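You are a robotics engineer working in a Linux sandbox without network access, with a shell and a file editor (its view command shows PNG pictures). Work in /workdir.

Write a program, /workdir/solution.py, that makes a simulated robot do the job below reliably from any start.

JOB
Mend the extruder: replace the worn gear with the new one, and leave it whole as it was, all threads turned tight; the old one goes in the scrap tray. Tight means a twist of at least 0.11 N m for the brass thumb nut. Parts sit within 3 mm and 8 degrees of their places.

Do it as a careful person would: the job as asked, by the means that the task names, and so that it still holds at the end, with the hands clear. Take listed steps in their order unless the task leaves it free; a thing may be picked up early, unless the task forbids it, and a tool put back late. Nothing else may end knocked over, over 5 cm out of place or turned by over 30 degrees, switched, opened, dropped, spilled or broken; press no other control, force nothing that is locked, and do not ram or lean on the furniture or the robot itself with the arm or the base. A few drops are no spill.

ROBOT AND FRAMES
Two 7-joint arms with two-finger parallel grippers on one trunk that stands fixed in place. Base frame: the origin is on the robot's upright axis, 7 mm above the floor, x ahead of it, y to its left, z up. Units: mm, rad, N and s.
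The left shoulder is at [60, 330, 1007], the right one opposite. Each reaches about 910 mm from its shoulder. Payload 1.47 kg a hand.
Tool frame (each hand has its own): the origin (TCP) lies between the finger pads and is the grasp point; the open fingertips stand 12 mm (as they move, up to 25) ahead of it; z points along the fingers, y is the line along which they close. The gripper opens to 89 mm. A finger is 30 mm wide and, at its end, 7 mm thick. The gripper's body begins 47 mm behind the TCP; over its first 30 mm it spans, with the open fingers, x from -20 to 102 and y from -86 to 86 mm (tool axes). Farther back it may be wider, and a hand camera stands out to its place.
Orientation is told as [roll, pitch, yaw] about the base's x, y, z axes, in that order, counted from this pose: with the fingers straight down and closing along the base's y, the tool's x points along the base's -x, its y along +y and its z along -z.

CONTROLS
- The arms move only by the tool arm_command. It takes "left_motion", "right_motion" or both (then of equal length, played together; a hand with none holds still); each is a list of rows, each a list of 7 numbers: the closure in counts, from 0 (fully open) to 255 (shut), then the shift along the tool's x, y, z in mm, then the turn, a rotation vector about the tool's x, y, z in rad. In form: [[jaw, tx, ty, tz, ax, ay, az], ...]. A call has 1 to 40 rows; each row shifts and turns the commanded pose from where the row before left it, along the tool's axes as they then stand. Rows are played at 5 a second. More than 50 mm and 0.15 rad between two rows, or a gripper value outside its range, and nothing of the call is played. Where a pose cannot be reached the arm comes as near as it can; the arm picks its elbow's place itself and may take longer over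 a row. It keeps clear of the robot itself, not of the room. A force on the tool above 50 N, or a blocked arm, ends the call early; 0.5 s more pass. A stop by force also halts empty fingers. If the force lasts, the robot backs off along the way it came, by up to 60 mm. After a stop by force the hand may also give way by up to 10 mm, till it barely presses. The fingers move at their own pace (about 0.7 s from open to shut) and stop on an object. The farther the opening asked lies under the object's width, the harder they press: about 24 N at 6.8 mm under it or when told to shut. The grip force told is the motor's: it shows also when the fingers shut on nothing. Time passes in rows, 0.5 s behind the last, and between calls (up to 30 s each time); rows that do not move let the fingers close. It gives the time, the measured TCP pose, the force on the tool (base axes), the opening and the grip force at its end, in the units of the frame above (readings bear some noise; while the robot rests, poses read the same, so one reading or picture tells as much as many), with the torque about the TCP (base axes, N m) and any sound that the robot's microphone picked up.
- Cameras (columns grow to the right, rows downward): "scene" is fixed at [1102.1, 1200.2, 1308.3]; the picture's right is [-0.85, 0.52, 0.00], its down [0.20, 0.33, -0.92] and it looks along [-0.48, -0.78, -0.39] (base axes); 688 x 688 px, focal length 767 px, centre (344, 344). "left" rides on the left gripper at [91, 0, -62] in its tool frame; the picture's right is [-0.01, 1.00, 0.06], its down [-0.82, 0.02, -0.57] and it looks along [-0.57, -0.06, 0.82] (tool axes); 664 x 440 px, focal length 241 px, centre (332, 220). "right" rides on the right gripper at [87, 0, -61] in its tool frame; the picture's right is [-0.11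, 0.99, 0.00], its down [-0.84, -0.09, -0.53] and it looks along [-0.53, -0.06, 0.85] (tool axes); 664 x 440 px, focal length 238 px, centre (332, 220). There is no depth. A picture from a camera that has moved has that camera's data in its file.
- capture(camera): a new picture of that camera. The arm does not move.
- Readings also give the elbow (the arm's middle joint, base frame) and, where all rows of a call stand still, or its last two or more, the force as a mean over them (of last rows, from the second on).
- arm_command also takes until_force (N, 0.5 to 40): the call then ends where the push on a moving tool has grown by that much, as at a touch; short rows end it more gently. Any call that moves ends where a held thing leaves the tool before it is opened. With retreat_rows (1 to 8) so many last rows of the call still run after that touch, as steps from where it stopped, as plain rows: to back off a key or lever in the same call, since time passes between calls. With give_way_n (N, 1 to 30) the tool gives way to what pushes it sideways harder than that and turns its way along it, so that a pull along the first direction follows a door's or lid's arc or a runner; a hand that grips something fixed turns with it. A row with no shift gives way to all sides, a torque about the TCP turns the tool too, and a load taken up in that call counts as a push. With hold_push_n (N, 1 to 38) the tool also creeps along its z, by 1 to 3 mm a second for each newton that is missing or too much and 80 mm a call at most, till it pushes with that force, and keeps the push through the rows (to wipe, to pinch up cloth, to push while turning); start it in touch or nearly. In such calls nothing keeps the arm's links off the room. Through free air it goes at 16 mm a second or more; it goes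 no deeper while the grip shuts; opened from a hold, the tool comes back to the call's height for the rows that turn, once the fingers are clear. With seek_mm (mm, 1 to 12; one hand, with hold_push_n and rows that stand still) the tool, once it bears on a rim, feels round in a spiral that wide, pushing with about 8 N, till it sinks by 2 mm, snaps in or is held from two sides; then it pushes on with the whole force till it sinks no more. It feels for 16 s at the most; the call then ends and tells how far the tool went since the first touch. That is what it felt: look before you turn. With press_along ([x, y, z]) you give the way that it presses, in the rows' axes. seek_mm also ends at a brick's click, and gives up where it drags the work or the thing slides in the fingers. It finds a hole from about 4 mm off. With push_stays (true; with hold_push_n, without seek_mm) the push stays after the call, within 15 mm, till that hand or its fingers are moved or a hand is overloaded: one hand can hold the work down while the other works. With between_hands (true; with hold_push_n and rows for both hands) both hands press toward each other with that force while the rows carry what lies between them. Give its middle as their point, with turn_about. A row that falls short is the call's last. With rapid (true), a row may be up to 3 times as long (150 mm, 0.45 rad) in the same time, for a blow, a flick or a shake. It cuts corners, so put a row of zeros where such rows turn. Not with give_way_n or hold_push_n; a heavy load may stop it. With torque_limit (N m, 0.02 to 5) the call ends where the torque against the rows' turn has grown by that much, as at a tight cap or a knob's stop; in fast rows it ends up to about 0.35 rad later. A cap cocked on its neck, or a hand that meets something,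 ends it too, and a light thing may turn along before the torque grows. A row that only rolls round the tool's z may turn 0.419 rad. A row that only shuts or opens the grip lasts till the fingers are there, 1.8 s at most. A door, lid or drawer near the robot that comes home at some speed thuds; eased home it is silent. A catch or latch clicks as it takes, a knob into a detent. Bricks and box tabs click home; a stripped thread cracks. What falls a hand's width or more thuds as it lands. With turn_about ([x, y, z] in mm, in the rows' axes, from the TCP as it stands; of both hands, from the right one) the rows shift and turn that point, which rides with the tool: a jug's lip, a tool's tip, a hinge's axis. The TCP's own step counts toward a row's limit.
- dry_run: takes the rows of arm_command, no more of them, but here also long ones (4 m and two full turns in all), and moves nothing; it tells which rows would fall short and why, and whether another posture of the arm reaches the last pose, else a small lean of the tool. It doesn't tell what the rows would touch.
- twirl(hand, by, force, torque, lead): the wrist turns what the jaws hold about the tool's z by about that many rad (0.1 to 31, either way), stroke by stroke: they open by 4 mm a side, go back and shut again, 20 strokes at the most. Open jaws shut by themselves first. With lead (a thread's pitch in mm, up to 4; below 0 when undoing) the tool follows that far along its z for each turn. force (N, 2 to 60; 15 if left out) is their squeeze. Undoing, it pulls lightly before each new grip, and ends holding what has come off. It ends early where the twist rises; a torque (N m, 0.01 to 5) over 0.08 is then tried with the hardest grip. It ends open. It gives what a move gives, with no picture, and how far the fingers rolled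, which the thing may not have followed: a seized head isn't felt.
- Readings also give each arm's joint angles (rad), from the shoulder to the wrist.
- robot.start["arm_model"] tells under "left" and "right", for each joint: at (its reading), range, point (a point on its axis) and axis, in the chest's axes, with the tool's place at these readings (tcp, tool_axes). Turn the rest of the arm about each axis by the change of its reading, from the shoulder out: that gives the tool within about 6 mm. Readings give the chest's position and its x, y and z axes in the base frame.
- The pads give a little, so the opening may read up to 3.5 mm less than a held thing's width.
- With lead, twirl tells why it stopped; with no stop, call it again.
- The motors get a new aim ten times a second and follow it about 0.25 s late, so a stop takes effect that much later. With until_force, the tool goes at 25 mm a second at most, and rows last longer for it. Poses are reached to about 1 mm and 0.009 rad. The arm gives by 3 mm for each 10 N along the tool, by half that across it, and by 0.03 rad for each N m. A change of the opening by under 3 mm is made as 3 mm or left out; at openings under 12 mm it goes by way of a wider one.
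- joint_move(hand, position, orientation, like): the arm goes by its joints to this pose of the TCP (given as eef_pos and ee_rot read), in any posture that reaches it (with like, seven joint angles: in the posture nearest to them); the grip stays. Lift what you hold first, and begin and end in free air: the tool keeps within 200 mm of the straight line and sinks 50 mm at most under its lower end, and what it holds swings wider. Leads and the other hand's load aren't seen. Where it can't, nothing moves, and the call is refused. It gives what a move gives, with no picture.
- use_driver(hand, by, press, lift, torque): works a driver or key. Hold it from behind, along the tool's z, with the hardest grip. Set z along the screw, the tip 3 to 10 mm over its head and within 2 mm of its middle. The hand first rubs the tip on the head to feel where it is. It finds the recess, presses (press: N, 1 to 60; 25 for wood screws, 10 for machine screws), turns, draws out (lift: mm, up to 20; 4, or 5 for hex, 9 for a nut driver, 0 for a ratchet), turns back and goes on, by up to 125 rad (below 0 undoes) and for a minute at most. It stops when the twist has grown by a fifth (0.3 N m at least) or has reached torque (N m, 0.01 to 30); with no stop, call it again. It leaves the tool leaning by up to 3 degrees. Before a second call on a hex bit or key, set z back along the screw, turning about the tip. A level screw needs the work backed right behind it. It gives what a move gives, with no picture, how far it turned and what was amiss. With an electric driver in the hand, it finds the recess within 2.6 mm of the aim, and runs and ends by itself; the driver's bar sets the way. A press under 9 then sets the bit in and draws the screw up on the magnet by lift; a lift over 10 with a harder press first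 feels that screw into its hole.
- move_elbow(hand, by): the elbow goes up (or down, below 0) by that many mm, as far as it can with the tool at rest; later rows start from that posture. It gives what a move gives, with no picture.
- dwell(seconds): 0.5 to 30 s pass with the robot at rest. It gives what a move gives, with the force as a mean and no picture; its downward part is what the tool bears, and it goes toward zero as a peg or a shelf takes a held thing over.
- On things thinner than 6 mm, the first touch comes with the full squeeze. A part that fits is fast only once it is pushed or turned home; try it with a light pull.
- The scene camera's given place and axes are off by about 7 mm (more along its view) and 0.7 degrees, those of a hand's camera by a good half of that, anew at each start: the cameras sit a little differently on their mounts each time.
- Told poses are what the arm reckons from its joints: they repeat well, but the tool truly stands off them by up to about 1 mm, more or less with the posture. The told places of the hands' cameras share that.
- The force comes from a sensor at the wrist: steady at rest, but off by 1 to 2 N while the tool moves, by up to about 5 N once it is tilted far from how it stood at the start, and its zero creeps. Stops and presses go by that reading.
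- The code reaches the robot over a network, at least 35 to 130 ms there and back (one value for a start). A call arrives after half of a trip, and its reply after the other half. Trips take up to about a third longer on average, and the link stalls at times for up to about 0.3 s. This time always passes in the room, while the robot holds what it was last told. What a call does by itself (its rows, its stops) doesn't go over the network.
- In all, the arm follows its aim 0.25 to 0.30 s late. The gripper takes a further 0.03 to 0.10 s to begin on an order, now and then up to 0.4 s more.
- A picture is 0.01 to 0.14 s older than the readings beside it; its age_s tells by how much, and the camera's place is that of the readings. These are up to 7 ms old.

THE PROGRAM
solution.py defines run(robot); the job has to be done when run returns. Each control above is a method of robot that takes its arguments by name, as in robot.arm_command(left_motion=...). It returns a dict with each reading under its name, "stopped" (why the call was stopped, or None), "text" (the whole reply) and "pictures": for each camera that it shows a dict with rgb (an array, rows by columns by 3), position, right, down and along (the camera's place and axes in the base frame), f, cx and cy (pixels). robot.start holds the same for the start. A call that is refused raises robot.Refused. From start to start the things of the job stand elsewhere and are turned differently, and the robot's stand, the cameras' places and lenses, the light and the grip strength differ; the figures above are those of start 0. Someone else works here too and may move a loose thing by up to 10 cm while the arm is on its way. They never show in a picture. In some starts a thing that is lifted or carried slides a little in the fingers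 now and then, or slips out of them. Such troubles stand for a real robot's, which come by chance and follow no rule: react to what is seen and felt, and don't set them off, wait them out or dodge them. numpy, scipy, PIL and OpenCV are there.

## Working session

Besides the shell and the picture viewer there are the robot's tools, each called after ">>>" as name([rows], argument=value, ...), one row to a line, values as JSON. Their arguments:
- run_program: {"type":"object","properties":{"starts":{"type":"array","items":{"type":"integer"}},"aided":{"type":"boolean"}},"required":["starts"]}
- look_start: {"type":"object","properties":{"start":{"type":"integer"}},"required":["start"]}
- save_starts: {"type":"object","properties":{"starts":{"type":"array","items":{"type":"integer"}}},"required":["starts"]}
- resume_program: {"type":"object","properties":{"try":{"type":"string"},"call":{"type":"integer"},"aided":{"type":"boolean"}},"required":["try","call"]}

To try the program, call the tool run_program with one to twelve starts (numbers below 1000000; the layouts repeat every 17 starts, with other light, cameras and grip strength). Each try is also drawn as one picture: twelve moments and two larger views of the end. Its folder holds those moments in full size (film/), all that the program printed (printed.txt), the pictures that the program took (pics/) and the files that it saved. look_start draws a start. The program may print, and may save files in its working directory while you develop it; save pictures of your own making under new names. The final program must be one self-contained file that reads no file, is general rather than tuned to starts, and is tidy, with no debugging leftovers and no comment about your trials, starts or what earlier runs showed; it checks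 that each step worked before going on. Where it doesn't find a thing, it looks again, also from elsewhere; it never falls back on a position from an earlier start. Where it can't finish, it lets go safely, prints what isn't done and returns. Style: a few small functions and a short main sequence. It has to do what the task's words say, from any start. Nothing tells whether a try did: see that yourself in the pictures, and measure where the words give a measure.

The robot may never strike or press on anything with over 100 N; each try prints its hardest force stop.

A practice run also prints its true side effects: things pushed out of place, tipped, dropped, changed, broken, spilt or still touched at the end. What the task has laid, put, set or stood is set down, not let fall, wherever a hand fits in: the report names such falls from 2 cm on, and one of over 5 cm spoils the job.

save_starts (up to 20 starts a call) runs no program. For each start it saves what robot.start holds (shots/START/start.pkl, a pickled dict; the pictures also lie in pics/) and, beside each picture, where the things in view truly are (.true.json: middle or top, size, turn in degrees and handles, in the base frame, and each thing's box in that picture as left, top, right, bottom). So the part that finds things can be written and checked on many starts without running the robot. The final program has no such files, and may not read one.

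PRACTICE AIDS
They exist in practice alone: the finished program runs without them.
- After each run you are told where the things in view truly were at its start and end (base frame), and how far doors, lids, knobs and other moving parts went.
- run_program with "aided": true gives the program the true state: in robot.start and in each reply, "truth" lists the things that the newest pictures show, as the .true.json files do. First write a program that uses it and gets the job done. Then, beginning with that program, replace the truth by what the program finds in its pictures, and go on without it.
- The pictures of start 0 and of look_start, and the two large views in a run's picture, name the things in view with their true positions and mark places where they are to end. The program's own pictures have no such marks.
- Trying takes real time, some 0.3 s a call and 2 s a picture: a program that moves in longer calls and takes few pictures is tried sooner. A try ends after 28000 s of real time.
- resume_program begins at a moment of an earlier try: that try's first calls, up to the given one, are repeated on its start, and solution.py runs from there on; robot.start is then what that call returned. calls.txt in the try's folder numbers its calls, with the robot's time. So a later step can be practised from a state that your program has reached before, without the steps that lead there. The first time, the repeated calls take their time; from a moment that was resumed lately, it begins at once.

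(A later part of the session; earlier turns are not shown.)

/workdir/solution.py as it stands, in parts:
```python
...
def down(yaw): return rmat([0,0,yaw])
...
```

```bash
cd /workdir; cat > dev/p_hand.py <<'E'
import cv2
import numpy as np
from scipy import ndimage, stats
from scipy.optimize import least_squares
from scipy.spatial.transform import Rotation

PI = np.pi
UP = np.array([0.0, 0.0, 1.0])


class Failed(Exception):
    """The job cannot go on."""


class Again(Exception):
    """A step went amiss and is worth another go."""


def turned(yaw):
    return Rotation.from_euler("z", yaw).as_matrix()


def wrap(angle, period=2 * PI):
    return (angle + period / 2) % period - period / 2


def gap(a, b):
    return np.hypot(a[0] - b[0], a[1] - b[1])


# ---------------------------------------------------------------- hands

FINGERS_DOWN = np.diag([-1.0, 1.0, -1.0])
ARM, WRIST_OUT, WRIST_UP = 640.0, 76.0, 246.5
WRIST_SPARE = 0.4


def tip_length(width):
    """How far the fingertips stand ahead of the TCP at this opening."""
    return np.interp(width, [0, 15, 37, 54, 72, 89], [25, 26, 25.2, 23, 18.8, 12.7])


class Hand:
    """One arm, worked with the fingers straight down."""

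    def __init__(self, robot, side):
        self.robot, self.side, self.last = robot, side, robot.start
        self.shoulder = np.add(robot.start["chest position"], robot.start["arm_model"][side]["point"][0])
        self.jaw, self.holding = 0, None
        self.aim, self.aim_axes = self.pos, self.axes

    def read(self, name):
        return np.array(self.last[f"{self.side}_{name}"])

    @property
    def pos(self):
        return self.read("eef_pos")

    @property
    def axes(self):
        return Rotation.from_euler("xyz", self.read("ee_rot")).as_matrix() @ FINGERS_DOWN

    @property
    def yaw(self):
        return self.read("ee_rot")[2]

    def bearing(self, xy):
        xy = np.asarray(xy)
        return np.arctan2(xy[..., 1] - self.shoulder[1], xy[..., 0] - self.shoulder[0])

    def spare(self, xy, z):
        """How much farther out than xy the TCP could go at height z."""
        xy = np.asarray(xy)
        out = np.hypot(xy[..., 0] - self.shoulder[0], xy[..., 1] - self.shoulder[1])
        return np.sqrt(ARM**2 - (z + WRIST_UP - self.shoulder[2]) ** 2) + WRIST_OUT - out

    def within_reach(self, xy, z):
        way = turned(self.bearing(xy))[:2, 0]
        return np.append(xy[:2] + min(0.0, self.spare(xy, z)) * way, z)

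    def wrist(self, xy, yaw):
        """The wrist's roll from the middle of its range for this yaw at this place."""
        return wrap(yaw - self.bearing(xy) + PI)

    def facing(self, xy, wrist):
        return self.bearing(xy) + wrist - PI

    def note(self, reply, free=False):
        """Take a reply in and keep track of the commanded pose."""
        self.last = reply
        short = any("out of reach" in key for key in reply)
        share = 0.5 if free and not short and not reply["stopped"] else 1.0
        off = Rotation.from_matrix(self.axes @ self.aim_axes.T).as_rotvec()
        self.aim = self.aim + share * (self.pos - self.aim)
        self.aim_axes = Rotation.from_rotvec(share * off).as_matrix() @ self.aim_axes
        if self.holding and self.read("width") < self.holding.width - 6:
            part, self.holding = self.holding, None
            part.xy, part.seat = self.pos[:2], None
            raise Again(f"the {part.name} slipped out of the fingers")
        if short:
            raise Again(f"the {self.side} arm fell short")
        return reply["stopped"]

    def play(self, rows, free=False, **how):
        rows = [[self.jaw, *map(float, row)] for row in rows]
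        return self.note(self.robot.arm_command(**{self.side + "_motion": rows}, **how), free)

    def move(self, pos, yaw=None, step=35, **how):
        """Go straight to pos, rolling the way the wrist allows; returns why it stopped, if it did."""
        pos, start = np.array(pos, float), self.aim
        level = self.aim_axes @ FINGERS_DOWN
        now = np.arctan2(level[1, 0], level[0, 0])
        turn = 0.0
        if yaw is not None:
            roll = self.read("joint angles")[6] * (1 if self.side == "left" else -1)
            roll += wrap(self.wrist(start, now) - roll)
            turn = self.wrist(pos, yaw) - roll + self.bearing(pos) - self.bearing(start)
        count = int(max(np.linalg.norm(pos - start) / step, abs(turn) / 0.13)) + 1
        for first in range(0, count, 40):
            rows = []
            for done in np.arange(first + 1, min(first + 40, count) + 1) / count:
                to, axes = start + done * (pos - start), turned(now + done * turn) @ FINGERS_DOWN
                roll = Rotation.from_matrix(self.aim_axes.T @ axes).as_rotvec()
                rows.append([*(self.aim_axes.T @ (to - self.aim)), *roll])
                self.aim, self.aim_axes = to, axes
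            if self.play(rows, free=True, **how):
                return self.last["stopped"]

    def go(self, pos, yaw=None, exact=False):
        """Move through free air."""
        for _ in range(3 if exact else 1):
            if self.move(pos, yaw):
                raise Again(f"the {self.side} hand was stopped on its way")
            if gap(self.pos, pos) < 0.6 and (yaw is None or abs(wrap(self.yaw - yaw)) < 0.006):
                return

    def feel(self, z, force=4.0):
        """Go straight up or down to z; True if something was met first."""
        return bool(self.move([*self.aim[:2], z], step=4, until_force=force))

    def open(self, width):
        self.holding = None
        self.jaw = int(np.clip((89.8 - width) / 0.355, 0, 255))
        self.play([[0] * 6], free=True)

    def shut(self):
        self.jaw = 255
        self.play([[0] * 6])
        return self.read("width")

    def twirl(self, **how):
        stop = self.note(self.robot.twirl(hand=self.side, **how))
        self.jaw = 255 if self.read("grip_force") > 3 else int((89.8 - self.read("width")) / 0.355)
        return stop or ""
E
cat > dev/p_log.py <<'E'


# ---- dev only
import pickle, time
class _Spy:
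    def __init__(s, robot):
        s.r=robot; s.start=robot.start; s.Refused=robot.Refused; s.log=[]; s.n=0; s.T={}
        s.log.append(('start',{},{k:v for k,v in robot.start.items()}))
    def __getattr__(s, name):
        f=getattr(s.r,name)
        def call(**k):
            r=f(**k); s.n+=1; s.last=r
            s.log.append((name,k,r))
            return r
        return call
    def save(s): pickle.dump(s.log,open('log.pkl','wb'))
_run=run
def run(robot):
    global SPY
    SPY=_Spy(robot)
    import builtins
    p=builtins.print
    def pr(*a,**k):
        m=' '.join(str(np.round(x,2)) if isinstance(x,(np.ndarray,float)) else str(x) for x in a)
        SPY.log.append(('print',{},m)); p('[%d]'%SPY.n,m)
    globals()['print']=pr
    try: _run(SPY)
    finally: SPY.save(); p('cpu',round(time.process_time(),1))
E
cat > dev/p_aided.py <<'E'


class View:
    def __init__(self, picture):
        self.rgb, self.f = picture["rgb"], picture["f"]
        self.centre = np.array([picture["cx"], picture["cy"]]) - 0.5
        self.place = np.array(picture["position"])
        self.axes = np.array([picture[k] for k in ("right", "down", "along")])
        log = np.log(cv2.GaussianBlur(self.rgb.astype(np.float32), (0, 0), 0.8) + 6)
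        tone = np.dstack([log[..., 0] - log[..., 1], log[..., 1] - log[..., 2], log.mean(2)])
        flat = tone.reshape(-1, 3)
        warm = flat[(flat[:, 0] > 0) & (flat[:, 0] < 0.5) & (flat[:, 0] + flat[:, 1] > 0.3)]
        warm = warm[warm[:, 2] > np.percentile(warm[:, 2], 85) - 0.5]
        self.tone = tone - np.median(warm, axis=0)

    def project(self, points):
        q = (points - self.place) @ self.axes.T
        return self.f * q[..., :2] / np.maximum(q[..., 2:], 1) + self.centre

    def at(self, points):
        uv = self.project(points).astype(np.float32)
        return cv2.remap(self.tone, uv, None, cv2.INTER_LINEAR, borderValue=(9, 9, 9))


CELL = 4.0
GRID = np.stack(np.meshgrid(np.arange(300, 950, CELL), np.arange(-600, 700, CELL), indexing="ij"), -1)


class Part:
    def __init__(self, name, width, height, level, flat, stud=0):
        self.name, self.width, self.height, self.level, self.flat, self.stud = name, width, height, level, flat, stud
        self.xy, self.yaw, self.z, self.seat = None, 0.0, 0.0, True


def truth(name, near=None):
    T=[t for t in SPY.last['truth'] if t['name']==name and 'centre' in t]
    if not T: raise Failed('no truth for '+name)
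    if near is not None: T.sort(key=lambda t:gap(t['centre'],near))
    return T[0]


class Job:
    def __init__(self, robot):
        self.robot = robot
        self.left, self.right = Hand(robot, "left"), Hand(robot, "right")
        self.bare = np.zeros(GRID.shape[:2], bool)
        self.trays = {}

    def look(self, hand, tag=''):
        hand.note(self.robot.capture(camera=hand.side), free=True)
        print('LOOK',tag)
        view = View(hand.last["pictures"][hand.side])
        cells = np.dstack([GRID, np.full(GRID.shape[:2], self.bench)])
        t = view.at(cells)
        near = np.linalg.norm(GRID - view.place[:2], axis=2) < 1.8 * (view.place[2] - self.bench)
        self.bare |= near & (np.hypot(t[..., 0], t[..., 1]) < 0.17) & (abs(t[..., 2]) < 0.6)
        for n in ('scrap tray','spares tray'):
            try: t=truth(n); self.trays[n]=(np.array(t['centre'][:2]),np.radians(t['yaw']),t['size'][0]/2)
            except Failed: pass
        return view

    def rooms(self, but=None):
        def box(xy, yaw, half):
            return (abs((GRID - xy) @ turned(yaw)[:2, :2]) < half).all(2)
        bare = ndimage.binary_opening(self.bare, iterations=2)
        bare = ndimage.binary_closing(bare, iterations=1)
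        cols = bare.any(0)
        slope, at = stats.siegelslopes(bare.argmax(0)[cols], np.flatnonzero(cols))
        front = np.arange(len(bare))[:, None] < at + slope * np.arange(bare.shape[1]) + 2
        low = box(self.xy, self.yaw, np.array([65, 55]) * self.scale)
        known = box(self.xy, self.yaw, np.array([85, 75]))
        for xy, yaw, half in self.trays.values():
            low |= box(xy, yaw, half); known |= box(xy, yaw, half + 25)
        for p in self.parts:
            if not p.seat and p is not but:
                low |= box(p.xy, p.yaw, p.width / 2 + 2)
        tall = (~bare & ~front & ~known & (GRID[...,1]>self.xy[1])) | box(self.xy, self.yaw, np.array([30, 40]))
        low |= ~bare & ~front
        return [ndimage.distance_transform_edt(~m) * CELL for m in (low, tall, front)]

    def clearance(self, rooms, xy, yaw, width):
        def least(room, xs, ys):
            own = np.stack(np.meshgrid(xs, ys), -1).reshape(-1, 2)
            c, s = np.cos(yaw)[..., None], np.sin(yaw)[..., None]
            px = xy[..., :1] + c * own[:, 0] - s * own[:, 1]
            py = xy[..., 1:] + s * own[:, 0] + c * own[:, 1]
            at = [(px - GRID[0, 0, 0]) / CELL, (py - GRID[0, 0, 1]) / CELL]
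            return ndimage.map_coordinates(room, at, order=1, mode="nearest").min(-1)
        h = max(16, width / 2)
        return np.minimum(least(rooms[0], [-h, 0, h], np.linspace(-1, 1, 5) * (width / 2 + 24)),
                          least(rooms[1], np.linspace(-115, 45, 7), np.linspace(-86, 86, 7)))

    def free_spot(self, part, hands):
        rooms = self.rooms(part)
        ok = (rooms[0] > part.width / 2) & (rooms[2] > part.width * 0.7 + 20)
        for hand in hands:
            ok &= hand.spare(GRID, self.high) > 0
        ok[::2] = ok[:, ::2] = False
        xy = GRID[ok][:, None]
        best = []
        for hand in hands:
            yaw = hand.facing(xy, np.linspace(-1, 1, 17) * (PI - WRIST_SPARE))
            room = np.minimum(self.clearance(rooms, xy, yaw, part.width), 18) - 0.5 * abs(wrap(yaw))
            best.append((room.max(1), yaw[np.arange(len(yaw)), room.argmax(1)]))
        room = np.min([b[0] for b in best], axis=0)
        i = np.argmax(room + np.minimum(rooms[2][ok], 90) / 15 - np.linalg.norm(xy[:, 0] - self.xy, axis=1) / 40)
        print('spot', part.name, xy[i, 0], room[i], best[0][1][i])
        return xy[i, 0], best[0][1][i]

    def grip_yaw(self, hand, part):
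        if part.flat: yaws = part.yaw + PI / 2 + np.array([0, PI])
        else: yaws = np.arange(24) * PI / 12
        yaws = yaws[abs(hand.wrist(part.xy, yaws)) < PI - WRIST_SPARE]
        room = np.minimum(self.clearance(self.rooms(part), part.xy, yaws, part.width), 15)
        if part.z > self.bench + 2 and 'spares tray' in self.trays:
            xy,yaw,half=self.trays['spares tray']
            own=np.array([[a,b] for a in (-15,15) for b in (-24,24)])
            room=np.array([-abs((part.xy+own@turned(y)[:2,:2].T-xy)@turned(yaw)[:2,:2]).max() for y in yaws])
        return yaws[np.argmax(room - abs(hand.wrist(part.xy, yaws) - hand.wrist(hand.pos, hand.yaw)))]

    def rise(self, hand):
        if hand.pos[2] < self.high - 5:
            to = hand.within_reach(hand.aim, self.high)
            if gap(to, hand.aim) > 1: hand.go([*hand.aim[:2], self.bench + 85])
            hand.go(to)

    def over(self, hand, xy, yaw, z=None):
        other = self.right if hand is self.left else self.left
        if getattr(self,'busy',None) is other: self.park(other)
        self.busy = hand
        self.rise(hand)
        hand.go(hand.within_reach(xy, z or self.high), yaw)

    def park(self, hand):
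        self.rise(hand)
        xy = hand.shoulder[:2] + [330, 80 if hand is self.left else -80]
        hand.go([*xy, 1170], hand.facing(xy, np.clip(hand.wrist(hand.pos, hand.yaw), -2.6, 2.6)))

    def work_yaw(self, yaw, period=PI):
        middle = self.left.facing(self.xy, WRIST_SPARE - PI / 2)
        return middle + wrap(yaw - middle, period)

    def see_extruder(self, yaw, tag, z=None, off=(0,0)):
        self.over(self.left, self.xy+off, yaw, z)
        self.look(self.left, 'ex '+tag)
        t = truth('extruder'); self.xy = np.array(t['centre'][:2]); self.yaw = np.radians(t['yaw'])
        try: self.xy=(self.xy+np.array(truth('gear cover')['centre'][:2]))/2 if gap(self.xy,truth('gear cover')['centre'])<2 else self.xy
        except Failed: pass

    def seat_of(self, part):
        return self.xy + turned(self.yaw)[:2, :2] @ np.array([1, 1]) * 19.1 * self.scale * part.stud

    def seat_yaw(self, part):
        if part.stud: return self.left.facing(self.seat_of(part), WRIST_SPARE - PI)
        return self.work_yaw(self.yaw + (PI / 2 if part.flat else 0))

    def survey(self):
        SPY.last = self.robot.start
        try: t = truth('extruder')
        except Failed: raise
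        self.xy, self.yaw, self.scale = np.array(t['centre'][:2]), np.radians(t['yaw']), t['size'][0] / 130
        self.bench = t['foot_top_z'][0] + 0.0
        self.high = self.bench + 114 * self.scale + 46
        s = self.scale
        self.nuts = [Part('brass thumb nut', 17 * s, 13 * s, 100 * s, False, k) for k in (1, -1)]
        self.plates = [Part(n, 50 * s, h * s, z * s, True) for n, h, z in
                       (('cooling fan', 11, 89), ('finned cooler', 12, 77), ('gear cover', 17, 60))]
        self.worn, self.new = (Part(n, 14.7 * s, 15.3 * s, 60 * s, False) for n in ('worn gear', 'new gear'))
        self.parts = self.nuts + self.plates + [self.worn, self.new]
        self.new.seat = False; self.new.xy=np.zeros(2)
        self.park(self.right)
        L = self.left
        xy=np.array([540, 0.])
        L.go([*xy, self.bench + 240], L.facing(xy, WRIST_SPARE - PI))
        self.look(L, 'survey')
        self.new.xy = np.array(truth('new gear')['centre'][:2])
        self.busy = L
        f = lambda w: L.facing(self.xy, WRIST_SPARE - PI + w)
        self.see_extruder(f(0), 'cal', self.bench + 240, (-40,0))
        for w in (0, PI / 2, PI): self.see_extruder(f(w), 'cal')
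        short = -min(L.spare(self.seat_of(n), self.high) for n in self.nuts)
        if short > 0:
            print('draw nearer', short)
            yaw = self.seat_yaw(self.plates[2]); L.open(72)
            self.over(L, self.xy, yaw); L.go([*self.xy, self.high-15], exact=True)
            L.feel(self.bench + 55 * s + 23.6); L.shut()
            L.move(L.aim - (short + 5) * turned(L.bearing(self.xy))[:, 0], step=3)
            self.xy = L.pos[:2]; L.open(72); self.see_extruder(yaw, 'drawn')

    def take_off(self, part):
        L = self.left
        L.open(part.width + 18 if part.flat else 60)
        self.see_extruder(self.seat_yaw(part), 'before '+part.name)
        L.open(part.width + (18 if part.flat else 10))
        xy, foot = self.seat_of(part), self.bench + part.level
        part.hang = 2.5 if part.flat else 4 if part.stud else 7
        L.go([*xy, self.bench + (114 if part.stud else 107) * self.scale + 30], self.seat_yaw(part), exact=True)
        if L.feel(foot + part.hang + tip_length(part.width)): raise Again('fingers met something')
        print('grip', part.name, L.shut(), L.read('ft_force'))
        if part.stud:
            for _ in range(5):
                stop = L.twirl(by=-31, lead=-0.7, torque=0.6, force=20)
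                print('twirl', stop, L.last.get('fingers rolled'), L.pos)
                if 'come off' in stop: break
            else: raise Failed('nut does not come off')
        L.holding = part; part.twist = self.yaw - L.yaw
        part.seat = False; part.xy = xy
        if L.feel(self.bench + 107 * self.scale + 5 + part.hang + tip_length(part.width), force=9): raise Failed('stuck')

    def set_down(self, hand, part, xy, yaw, floor=0):
        self.over(hand, xy, yaw)
        self.look(hand, 'held over spot '+part.name)
        z = self.bench + floor + part.hang + tip_length(part.width)
        hand.go([*xy, z + 60]); hand.go([*xy, z + 15])
        met = hand.feel(z - 12, 3)
        print('set down', part.name, met, hand.pos[2] - z)
        part.xy, part.z, part.yaw = hand.pos[:2], self.bench + floor, hand.yaw + part.twist
        hand.open(part.width + 16)

    def pick(self, hand, part):
        hand.open(70)
        self.over(hand, part.xy, self.grip_yaw(hand, part))
        self.look(hand, 'find '+part.name)
        t = truth(part.name, part.xy)
        print('found', t, 'expected', part.xy)
        if t['tilt'] > 10: raise Failed('tilted')
        part.xy, part.yaw, part.z = np.array(t['centre'][:2]), np.radians(t['yaw']), t['foot_top_z'][0]
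        hand.open(part.width + (18 if part.flat else 12))
        part.hang = 2.5 if part.flat else 4 if part.stud else 7
        z = part.z + part.hang + tip_length(part.width)
        yaw = self.grip_yaw(hand, part)
        if gap(hand.pos, part.xy) > 15 or abs(wrap(yaw-hand.yaw))>.2: self.over(hand, part.xy, yaw)
        hand.go([*part.xy, z + 50], yaw); hand.go([*part.xy, z + 30], yaw, exact=True)
        if hand.feel(z): raise Again('fingers met something')
        w = hand.shut(); print('grip', part.name, w)
        if abs(w - part.width) > 3.5: hand.open(part.width+16); raise Again('missed')
        hand.holding = part; part.twist = part.yaw - hand.yaw

    def fit(self, part):
        L = self.left
        yaw = self.yaw - part.twist if part.flat else self.seat_yaw(part) + (PI if part.stud else 0)
        self.over(L, self.seat_of(part), yaw)
        self.look(L, 'held over seat '+part.name)
        t = truth('extruder'); self.xy = np.array(t['centre'][:2]); self.yaw = np.radians(t['yaw'])
        xy = self.seat_of(part); base = self.bench + part.hang + tip_length(part.width)
        L.go([*xy, base + 107 * self.scale + 6], self.yaw - part.twist if part.flat else yaw, exact=True)
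        met = L.feel(base + part.level - 6)
        print('touch', part.name, met, L.pos[2] - base - part.level)
        if part.stud or L.pos[2] - base - part.level > 6:
            stop = L.play([[0] * 6] * 3, hold_push_n=8, seek_mm=6)
            print('seek', stop, L.last.get('the left tool went since the first touch'), L.pos[2] - base - part.level)
        if L.pos[2] - base - part.level > 8: raise Failed('not on')
        L.open(part.width + (16 if part.flat else 9)); part.seat = True
        L.feel(base + 107 * self.scale + 10)
        L.open(part.width + 18 if part.flat else 60)
        self.see_extruder(yaw, 'after '+part.name)
        if part.stud:
            xy = self.seat_of(part)
            L.open(part.width + 10)
            L.go([*xy, self.bench + 117 * self.scale + 30], yaw, exact=True)
            L.feel(self.bench + part.level + 6.5 + 26)
            for _ in range(4):
                stop = L.twirl(by=31, lead=0.7, torque=0.16, force=15)
                print('twirl', stop, [l for l in L.last['text'].split('\n') if not l.startswith(('left_','right_','chest','clock'))], L.pos, L.read('moment'))
                if stop: break

    def retry(self, step):
        for _ in range(5):
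            try: return step()
            except Again as e:
                print('AGAIN', e)
                for h in (self.left, self.right):
                    if h.holding: raise Failed('held')
        raise Failed('too many')

    def hand_for(self, xy):
        return self.left if self.left.spare(xy, self.bench + 120) > 0 else self.right

    def get(self, hand, part):
        if part.seat: return self.take_off(part)
        if hand.spare(part.xy, self.bench + 120) < 0:
            other = self.right if hand is self.left else self.left
            spot = self.free_spot(part, [other, hand])
            self.pick(other, part); self.set_down(other, part, *spot)
        self.pick(hand, part)

    def aside(self, part):
        self.get(self.left, part)
        self.set_down(self.left, part, *self.free_spot(part, [self.left]))

    def scrap(self):
        part = self.worn
        xy = self.trays['scrap tray'][0]
        hand = self.hand_for(xy)
        if hand is self.right and part.seat:
            self.take_off(part); self.set_down(self.left, part, *self.free_spot(part, [self.left, self.right]))
        self.get(hand, part)
        xy = self.trays['scrap tray'][0]
        xy = hand.within_reach(xy, self.bench + 90)[:2]
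        self.set_down(hand, part, xy, hand.facing(xy, np.clip(hand.wrist(xy, 0), -2.7, 2.7)), 4)

    def back(self, part):
        self.get(self.left, part); self.fit(part)


def run(robot):
    j = Job(robot)
    j.survey()
    for p in j.nuts + j.plates: j.retry(lambda: j.aside(p))
    j.retry(j.scrap)
    for p in [j.new] + j.plates[::-1] + j.nuts: j.retry(lambda: j.back(p))
    j.left.open(60); j.see_extruder(j.left.yaw if abs(j.left.wrist(j.xy,j.left.yaw))<2.7 else j.seat_yaw(j.nuts[0]), 'end')
    j.park(j.left)
E
cat dev/p_hand.py dev/p_aided.py dev/p_log.py > solution.py; python3 -c "import solution"
```

```text
(no output)
```

>>> run_program(starts=[19,8], aided=true)

```text
start 19: the program crashed; ended at 5 s after 3 calls; force stops 0; side effects: none; picture: runs/011_start19/film.png
truly, at the start (base frame, mm): extruder middle [701.0, 186.0, 917.0], turned -96.0 degrees; new gear middle [627.0, -235.0, 875.0], turned -88.0 degrees; gear cover middle [701.0, 186.0, 931.0], turned -96.0 degrees; finned cooler middle [701.0, 186.0, 946.0], turned -96.0 degrees; cooling fan middle [701.0, 186.0, 957.0], turned -96.0 degrees; brass thumb nut middle [685.0, 207.0, 969.0], turned -96.0 degrees; brass thumb nut middle [718.0, 166.0, 969.0], turned -34.0 degrees; scrap tray top [658.0, -53.0, 868.0], turned -81.0 degrees
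truly, at the end (base frame, mm): extruder middle [701.0, 186.0, 917.0], turned -96.0 degrees; new gear middle [627.0, -235.0, 875.0], turned -88.0 degrees; gear cover middle [701.0, 186.0, 931.0], turned -96.0 degrees; finned cooler middle [701.0, 186.0, 946.0], turned -96.0 degrees; cooling fan middle [701.0, 186.0, 957.0], turned -96.0 degrees; brass thumb nut middle [685.0, 207.0, 969.0], turned -96.0 degrees; brass thumb nut middle [718.0, 166.0, 969.0], turned -34.0 degrees; scrap tray top [658.0, -53.0, 868.0], turned -81.0 degrees; scrap tray middle [658.0, -53.0, 885.0], turned -81.0 degrees; spares tray middle [641.0, -219.0, 878.0], turned -92.0 degrees; kit board middle [876.0, 31.0, 869.0], turned 73.0 degrees; hot air gun trigger middle [865.0, -168.0, 882.0], slid to -0.0 (shut 0.0, open 9.0); sleeved wire on its holder middle [761.0, -282.0, 874.0], turned -85.0 degrees; hot air gun middle [847.0, -168.0, 882.0], turned -97.0 degrees; soldering iron middle [887.0, 136.0, 904.0], turned -97.0 degrees; rechargeable battery middle [687.0, -589.0, 888.0], turned -143.0 degrees
truly, parts that move: hot air gun trigger slides from 0 (shut) to 9 (open) mm: -0 at the start, -0 to -0 on the way, -0 at the end; reflow hot plate start key slides from 0 (shut) to 3 (open) mm: -0 at the start, -0 to -0 on the way, -0 at the end
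cpu 0.6
Traceback (most recent call last):
  File "solution.py", line 494, in run
    try: _run(SPY)
         ~~~~^^^^^
  File "solution.py", line 462, in run
    j.survey()
    ~~~~~~~~^^
  File "solution.py", line 329, in survey
    self.look(L, 'survey')
    ~~~~~~~~~^^^^^^^^^^^^^
  File "solution.py", line 204, in look
    hand.note(self.robot.capture(camera=hand.side), free=True)
    ~~~~~~~~~^^^^^^^^^^^^^^^^^^^^^^^^^^^^^^^^^^^^^^^^^^^^^^^^^
  File "solution.py", line 93, in note
    off = Rotation.from_matrix(self.axes @ self.aim_axes.T).as_rotvec()
                               ^^^^^^^^^
  File "solution.py", line 61, in axes
    return Rotation.from_euler("xyz", self.read("ee_rot")).as_matrix() @ FINGERS_DOWN
                                      ~~~~~~~~~^^^^^^^^^^
  File "solution.py", line 53, in read
    return np.array(self.last[f"{self.side}_{name}"])
                    ~~~~~~~~~^^^^^^^^^^^^^^^^^^^^^^^
KeyError: 'left_ee_rot'

start 8: the program crashed; ended at 6 s after 3 calls; force stops 0; side effects: none; picture: runs/011_start8/film.png
truly, at the start (base frame, mm): extruder middle [612.0, 165.0, 908.0], turned -145.0 degrees; new gear middle [572.0, -13.0, 867.0], turned -118.0 degrees; gear cover middle [612.0, 165.0, 922.0], turned -145.0 degrees; finned cooler middle [612.0, 165.0, 936.0], turned -145.0 degrees; cooling fan middle [612.0, 165.0, 947.0], turned -145.0 degrees; brass thumb nut middle [616.0, 190.0, 959.0], turned 111.0 degrees; brass thumb nut middle [607.0, 139.0, 959.0], turned -145.0 degrees; scrap tray top [557.0, -180.0, 859.0], turned -83.0 degrees; scrap tray middle [557.0, -180.0, 874.0], turned -83.0 degrees; spares tray middle [593.0, 1.0, 870.0], turned -93.0 degrees
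truly, at the end (base frame, mm): extruder middle [612.0, 165.0, 908.0], turned -145.0 degrees; new gear middle [572.0, -13.0, 867.0], turned -118.0 degrees; gear cover middle [612.0, 165.0, 922.0], turned -145.0 degrees; finned cooler middle [612.0, 165.0, 936.0], turned -145.0 degrees; cooling fan middle [612.0, 165.0, 947.0], turned -145.0 degrees; brass thumb nut middle [616.0, 190.0, 959.0], turned 111.0 degrees; brass thumb nut middle [607.0, 139.0, 959.0], turned -145.0 degrees; scrap tray top [557.0, -180.0, 859.0], turned -83.0 degrees; spares tray middle [593.0, 1.0, 870.0], turned -93.0 degrees; scrap tray middle [557.0, -180.0, 874.0], turned -83.0 degrees; sleeved wire on its holder middle [715.0, -160.0, 866.0], turned -62.0 degrees; kit board middle [832.0, 74.0, 861.0], turned -116.0 degrees; hot air gun trigger middle [855.0, -82.0, 874.0], slid to -0.0 (shut 0.0, open 9.0); hot air gun middle [838.0, -84.0, 874.0], turned -88.0 degrees; twelve volt lamp module middle [859.0, -198.0, 873.0], turned -115.0 degrees; soldering iron middle [834.0, 223.0, 896.0], turned -88.0 degrees
truly, parts that move: hot air gun trigger slides from 0 (shut) to 9 (open) mm: -0 at the start, -0 to -0 on the way, -0 at the end
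cpu 0.5
Traceback (most recent call last):
  File "solution.py", line 494, in run
    try: _run(SPY)
         ~~~~^^^^^
  File "solution.py", line 462, in run
    j.survey()
    ~~~~~~~~^^
  File "solution.py", line 329, in survey
    self.look(L, 'survey')
    ~~~~~~~~~^^^^^^^^^^^^^
  File "solution.py", line 204, in look
    hand.note(self.robot.capture(camera=hand.side), free=True)
    ~~~~~~~~~^^^^^^^^^^^^^^^^^^^^^^^^^^^^^^^^^^^^^^^^^^^^^^^^^
  File "solution.py", line 93, in note
    off = Rotation.from_matrix(self.axes @ self.aim_axes.T).as_rotvec()
                               ^^^^^^^^^
  File "solution.py", line 61, in axes
    return Rotation.from_euler("xyz", self.read("ee_rot")).as_matrix() @ FINGERS_DOWN
                                      ~~~~~~~~~^^^^^^^^^^
  File "solution.py", line 53, in read
    return np.array(self.last[f"{self.side}_{name}"])
                    ~~~~~~~~~^^^^^^^^^^^^^^^^^^^^^^^
KeyError: 'left_ee_rot'
```

```bash
cd /workdir; for d in runs/01[01]*; do echo $d; grep -v LOOK $d/printed.txt | cut -c1-250; done
```

```text
runs/011_start19
cpu 0.6
Traceback (most recent call last):
  File "solution.py", line 494, in run
    try: _run(SPY)
         ~~~~^^^^^
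  File "solution.py", line 462, in run
    j.survey()
    ~~~~~~~~^^
  File "solution.py", line 329, in survey
    self.look(L, 'survey')
    ~~~~~~~~~^^^^^^^^^^^^^
  File "solution.py", line 204, in look
    hand.note(self.robot.capture(camera=hand.side), free=True)
    ~~~~~~~~~^^^^^^^^^^^^^^^^^^^^^^^^^^^^^^^^^^^^^^^^^^^^^^^^^
  File "solution.py", line 93, in note
    off = Rotation.from_matrix(self.axes @ self.aim_axes.T).as_rotvec()
                               ^^^^^^^^^
  File "solution.py", line 61, in axes
    return Rotation.from_euler("xyz", self.read("ee_rot")).as_matrix() @ FINGERS_DOWN
                                      ~~~~~~~~~^^^^^^^^^^
  File "solution.py", line 53, in read
    return np.array(self.last[f"{self.side}_{name}"])
                    ~~~~~~~~~^^^^^^^^^^^^^^^^^^^^^^^
KeyError: 'left_ee_rot'
runs/011_start8
cpu 0.5
Traceback (most recent call last):
  File "solution.py", line 494, in run
    try: _run(SPY)
         ~~~~^^^^^
  File "solution.py", line 462, in run
    j.survey()
    ~~~~~~~~^^
  File "solution.py", line 329, in survey
    self.look(L, 'survey')
    ~~~~~~~~~^^^^^^^^^^^^^
  File "solution.py", line 204, in look
    hand.note(self.robot.capture(camera=hand.side), free=True)
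    ~~~~~~~~~^^^^^^^^^^^^^^^^^^^^^^^^^^^^^^^^^^^^^^^^^^^^^^^^^
  File "solution.py", line 93, in note
    off = Rotation.from_matrix(self.axes @ self.aim_axes.T).as_rotvec()
                               ^^^^^^^^^
  File "solution.py", line 61, in axes
    return Rotation.from_euler("xyz", self.read("ee_rot")).as_matrix() @ FINGERS_DOWN
                                      ~~~~~~~~~^^^^^^^^^^
  File "solution.py", line 53, in read
    return np.array(self.last[f"{self.side}_{name}"])
                    ~~~~~~~~~^^^^^^^^^^^^^^^^^^^^^^^
KeyError: 'left_ee_rot'
```

```bash
cd /workdir; ls; ls dev; ls runs; cat dev/p_hand.py
```

```text
dev
out
pics
runs
shots
solution.py
start0
base.py
mont.py
ov2.py
overview.py
p_aided.py
p_hand.py
p_log.py
t1.py
002_start0
003_start0
004_start0
005_start0
006_start0
007_start0
008_start0
009_start0
011_start19
011_start8
import cv2
import numpy as np
from scipy import ndimage, stats
from scipy.optimize import least_squares
from scipy.spatial.transform import Rotation

PI = np.pi
UP = np.array([0.0, 0.0, 1.0])


class Failed(Exception):
    """The job cannot go on."""


    """A step went amiss and is worth another go."""


def turned(yaw):
    return Rotation.from_euler("z", yaw).as_matrix()


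def wrap(angle, period=2 * PI):
    return (angle + period / 2) % period - period / 2


def gap(a, b):
    return np.hypot(a[0] - b[0], a[1] - b[1])


# ---------------------------------------------------------------- hands

FINGERS_DOWN = np.diag([-1.0, 1.0, -1.0])
ARM, WRIST_OUT, WRIST_UP = 640.0, 76.0, 246.5
WRIST_SPARE = 0.4


def tip_length(width):
    """How far the fingertips stand ahead of the TCP at this opening."""
    return np.interp(width, [0, 15, 37, 54, 72, 89], [25, 26, 25.2, 23, 18.8, 12.7])


class Hand:
    """One arm, worked with the fingers straight down."""

    def __init__(self, robot, side):
        self.robot, self.side, self.last = robot, side, robot.start
        self.shoulder = np.add(robot.start["chest position"], robot.start["arm_model"][side]["point"][0])
        self.jaw, self.holding = 0, None
        self.aim, self.aim_axes = self.pos, self.axes

    def read(self, name):
        return np.array(self.last[f"{self.side}_{name}"])

    @property
    def pos(self):
        return self.read("eef_pos")

    @property
    def axes(self):
        return Rotation.from_euler("xyz", self.read("ee_rot")).as_matrix() @ FINGERS_DOWN

    @property
    def yaw(self):
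        return self.read("ee_rot")[2]

    def bearing(self, xy):
        xy = np.asarray(xy)
        return np.arctan2(xy[..., 1] - self.shoulder[1], xy[..., 0] - self.shoulder[0])

    def spare(self, xy, z):
        """How much farther out than xy the TCP could go at height z."""
        xy = np.asarray(xy)
        out = np.hypot(xy[..., 0] - self.shoulder[0], xy[..., 1] - self.shoulder[1])
        return np.sqrt(ARM**2 - (z + WRIST_UP - self.shoulder[2]) ** 2) + WRIST_OUT - out

    def within_reach(self, xy, z):
        way = turned(self.bearing(xy))[:2, 0]
        return np.append(xy[:2] + min(0.0, self.spare(xy, z)) * way, z)

    def wrist(self, xy, yaw):
        """The wrist's roll from the middle of its range for this yaw at this place."""
        return wrap(yaw - self.bearing(xy) + PI)

    def facing(self, xy, wrist):
        return self.bearing(xy) + wrist - PI

    def note(self, reply, free=False):
        """Take a reply in and keep track of the commanded pose."""
        self.last = reply
        short = any("out of reach" in key for key in reply)
        share = 0.5 if free and not short and not reply["stopped"] else 1.0
        off = Rotation.from_matrix(self.axes @ self.aim_axes.T).as_rotvec()
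        self.aim = self.aim + share * (self.pos - self.aim)
        self.aim_axes = Rotation.from_rotvec(share * off).as_matrix() @ self.aim_axes
        if self.holding and self.read("width") < self.holding.width - 6:
            part, self.holding = self.holding, None
            part.xy, part.seat = self.pos[:2], None
            raise Again(f"the {part.name} slipped out of the fingers")
        if short:
            raise Again(f"the {self.side} arm fell short")
        return reply["stopped"]

    def play(self, rows, free=False, **how):
        rows = [[self.jaw, *map(float, row)] for row in rows]
        return self.note(self.robot.arm_command(**{self.side + "_motion": rows}, **how), free)

    def move(self, pos, yaw=None, step=35, **how):
        """Go straight to pos, rolling the way the wrist allows; returns why it stopped, if it did."""
        pos, start = np.array(pos, float), self.aim
        level = self.aim_axes @ FINGERS_DOWN
        now = np.arctan2(level[1, 0], level[0, 0])
        turn = 0.0
        if yaw is not None:
            roll = self.read("joint angles")[6] * (1 if self.side == "left" else -1)
            roll += wrap(self.wrist(start, now) - roll)
            turn = self.wrist(pos, yaw) - roll + self.bearing(pos) - self.bearing(start)
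        count = int(max(np.linalg.norm(pos - start) / step, abs(turn) / 0.13)) + 1
        for first in range(0, count, 40):
            rows = []
            for done in np.arange(first + 1, min(first + 40, count) + 1) / count:
                to, axes = start + done * (pos - start), turned(now + done * turn) @ FINGERS_DOWN
                roll = Rotation.from_matrix(self.aim_axes.T @ axes).as_rotvec()
                rows.append([*(self.aim_axes.T @ (to - self.aim)), *roll])
                self.aim, self.aim_axes = to, axes
            if self.play(rows, free=True, **how):
                return self.last["stopped"]

    def go(self, pos, yaw=None, exact=False):
        """Move through free air."""
        for _ in range(3 if exact else 1):
            if self.move(pos, yaw):
                raise Again(f"the {self.side} hand was stopped on its way")
            if gap(self.pos, pos) < 0.6 and (yaw is None or abs(wrap(self.yaw - yaw)) < 0.006):
                return

    def feel(self, z, force=4.0):
        """Go straight up or down to z; True if something was met first."""
        return bool(self.move([*self.aim[:2], z], step=4, until_force=force))

    def open(self, width):
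        self.holding = None
        self.jaw = int(np.clip((89.8 - width) / 0.355, 0, 255))
        self.play([[0] * 6], free=True)

    def shut(self):
        self.jaw = 255
        self.play([[0] * 6])
        return self.read("width")

    def twirl(self, **how):
        stop = self.note(self.robot.twirl(hand=self.side, **how))
        self.jaw = 255 if self.read("grip_force") > 3 else int((89.8 - self.read("width")) / 0.355)
        return stop or ""
```

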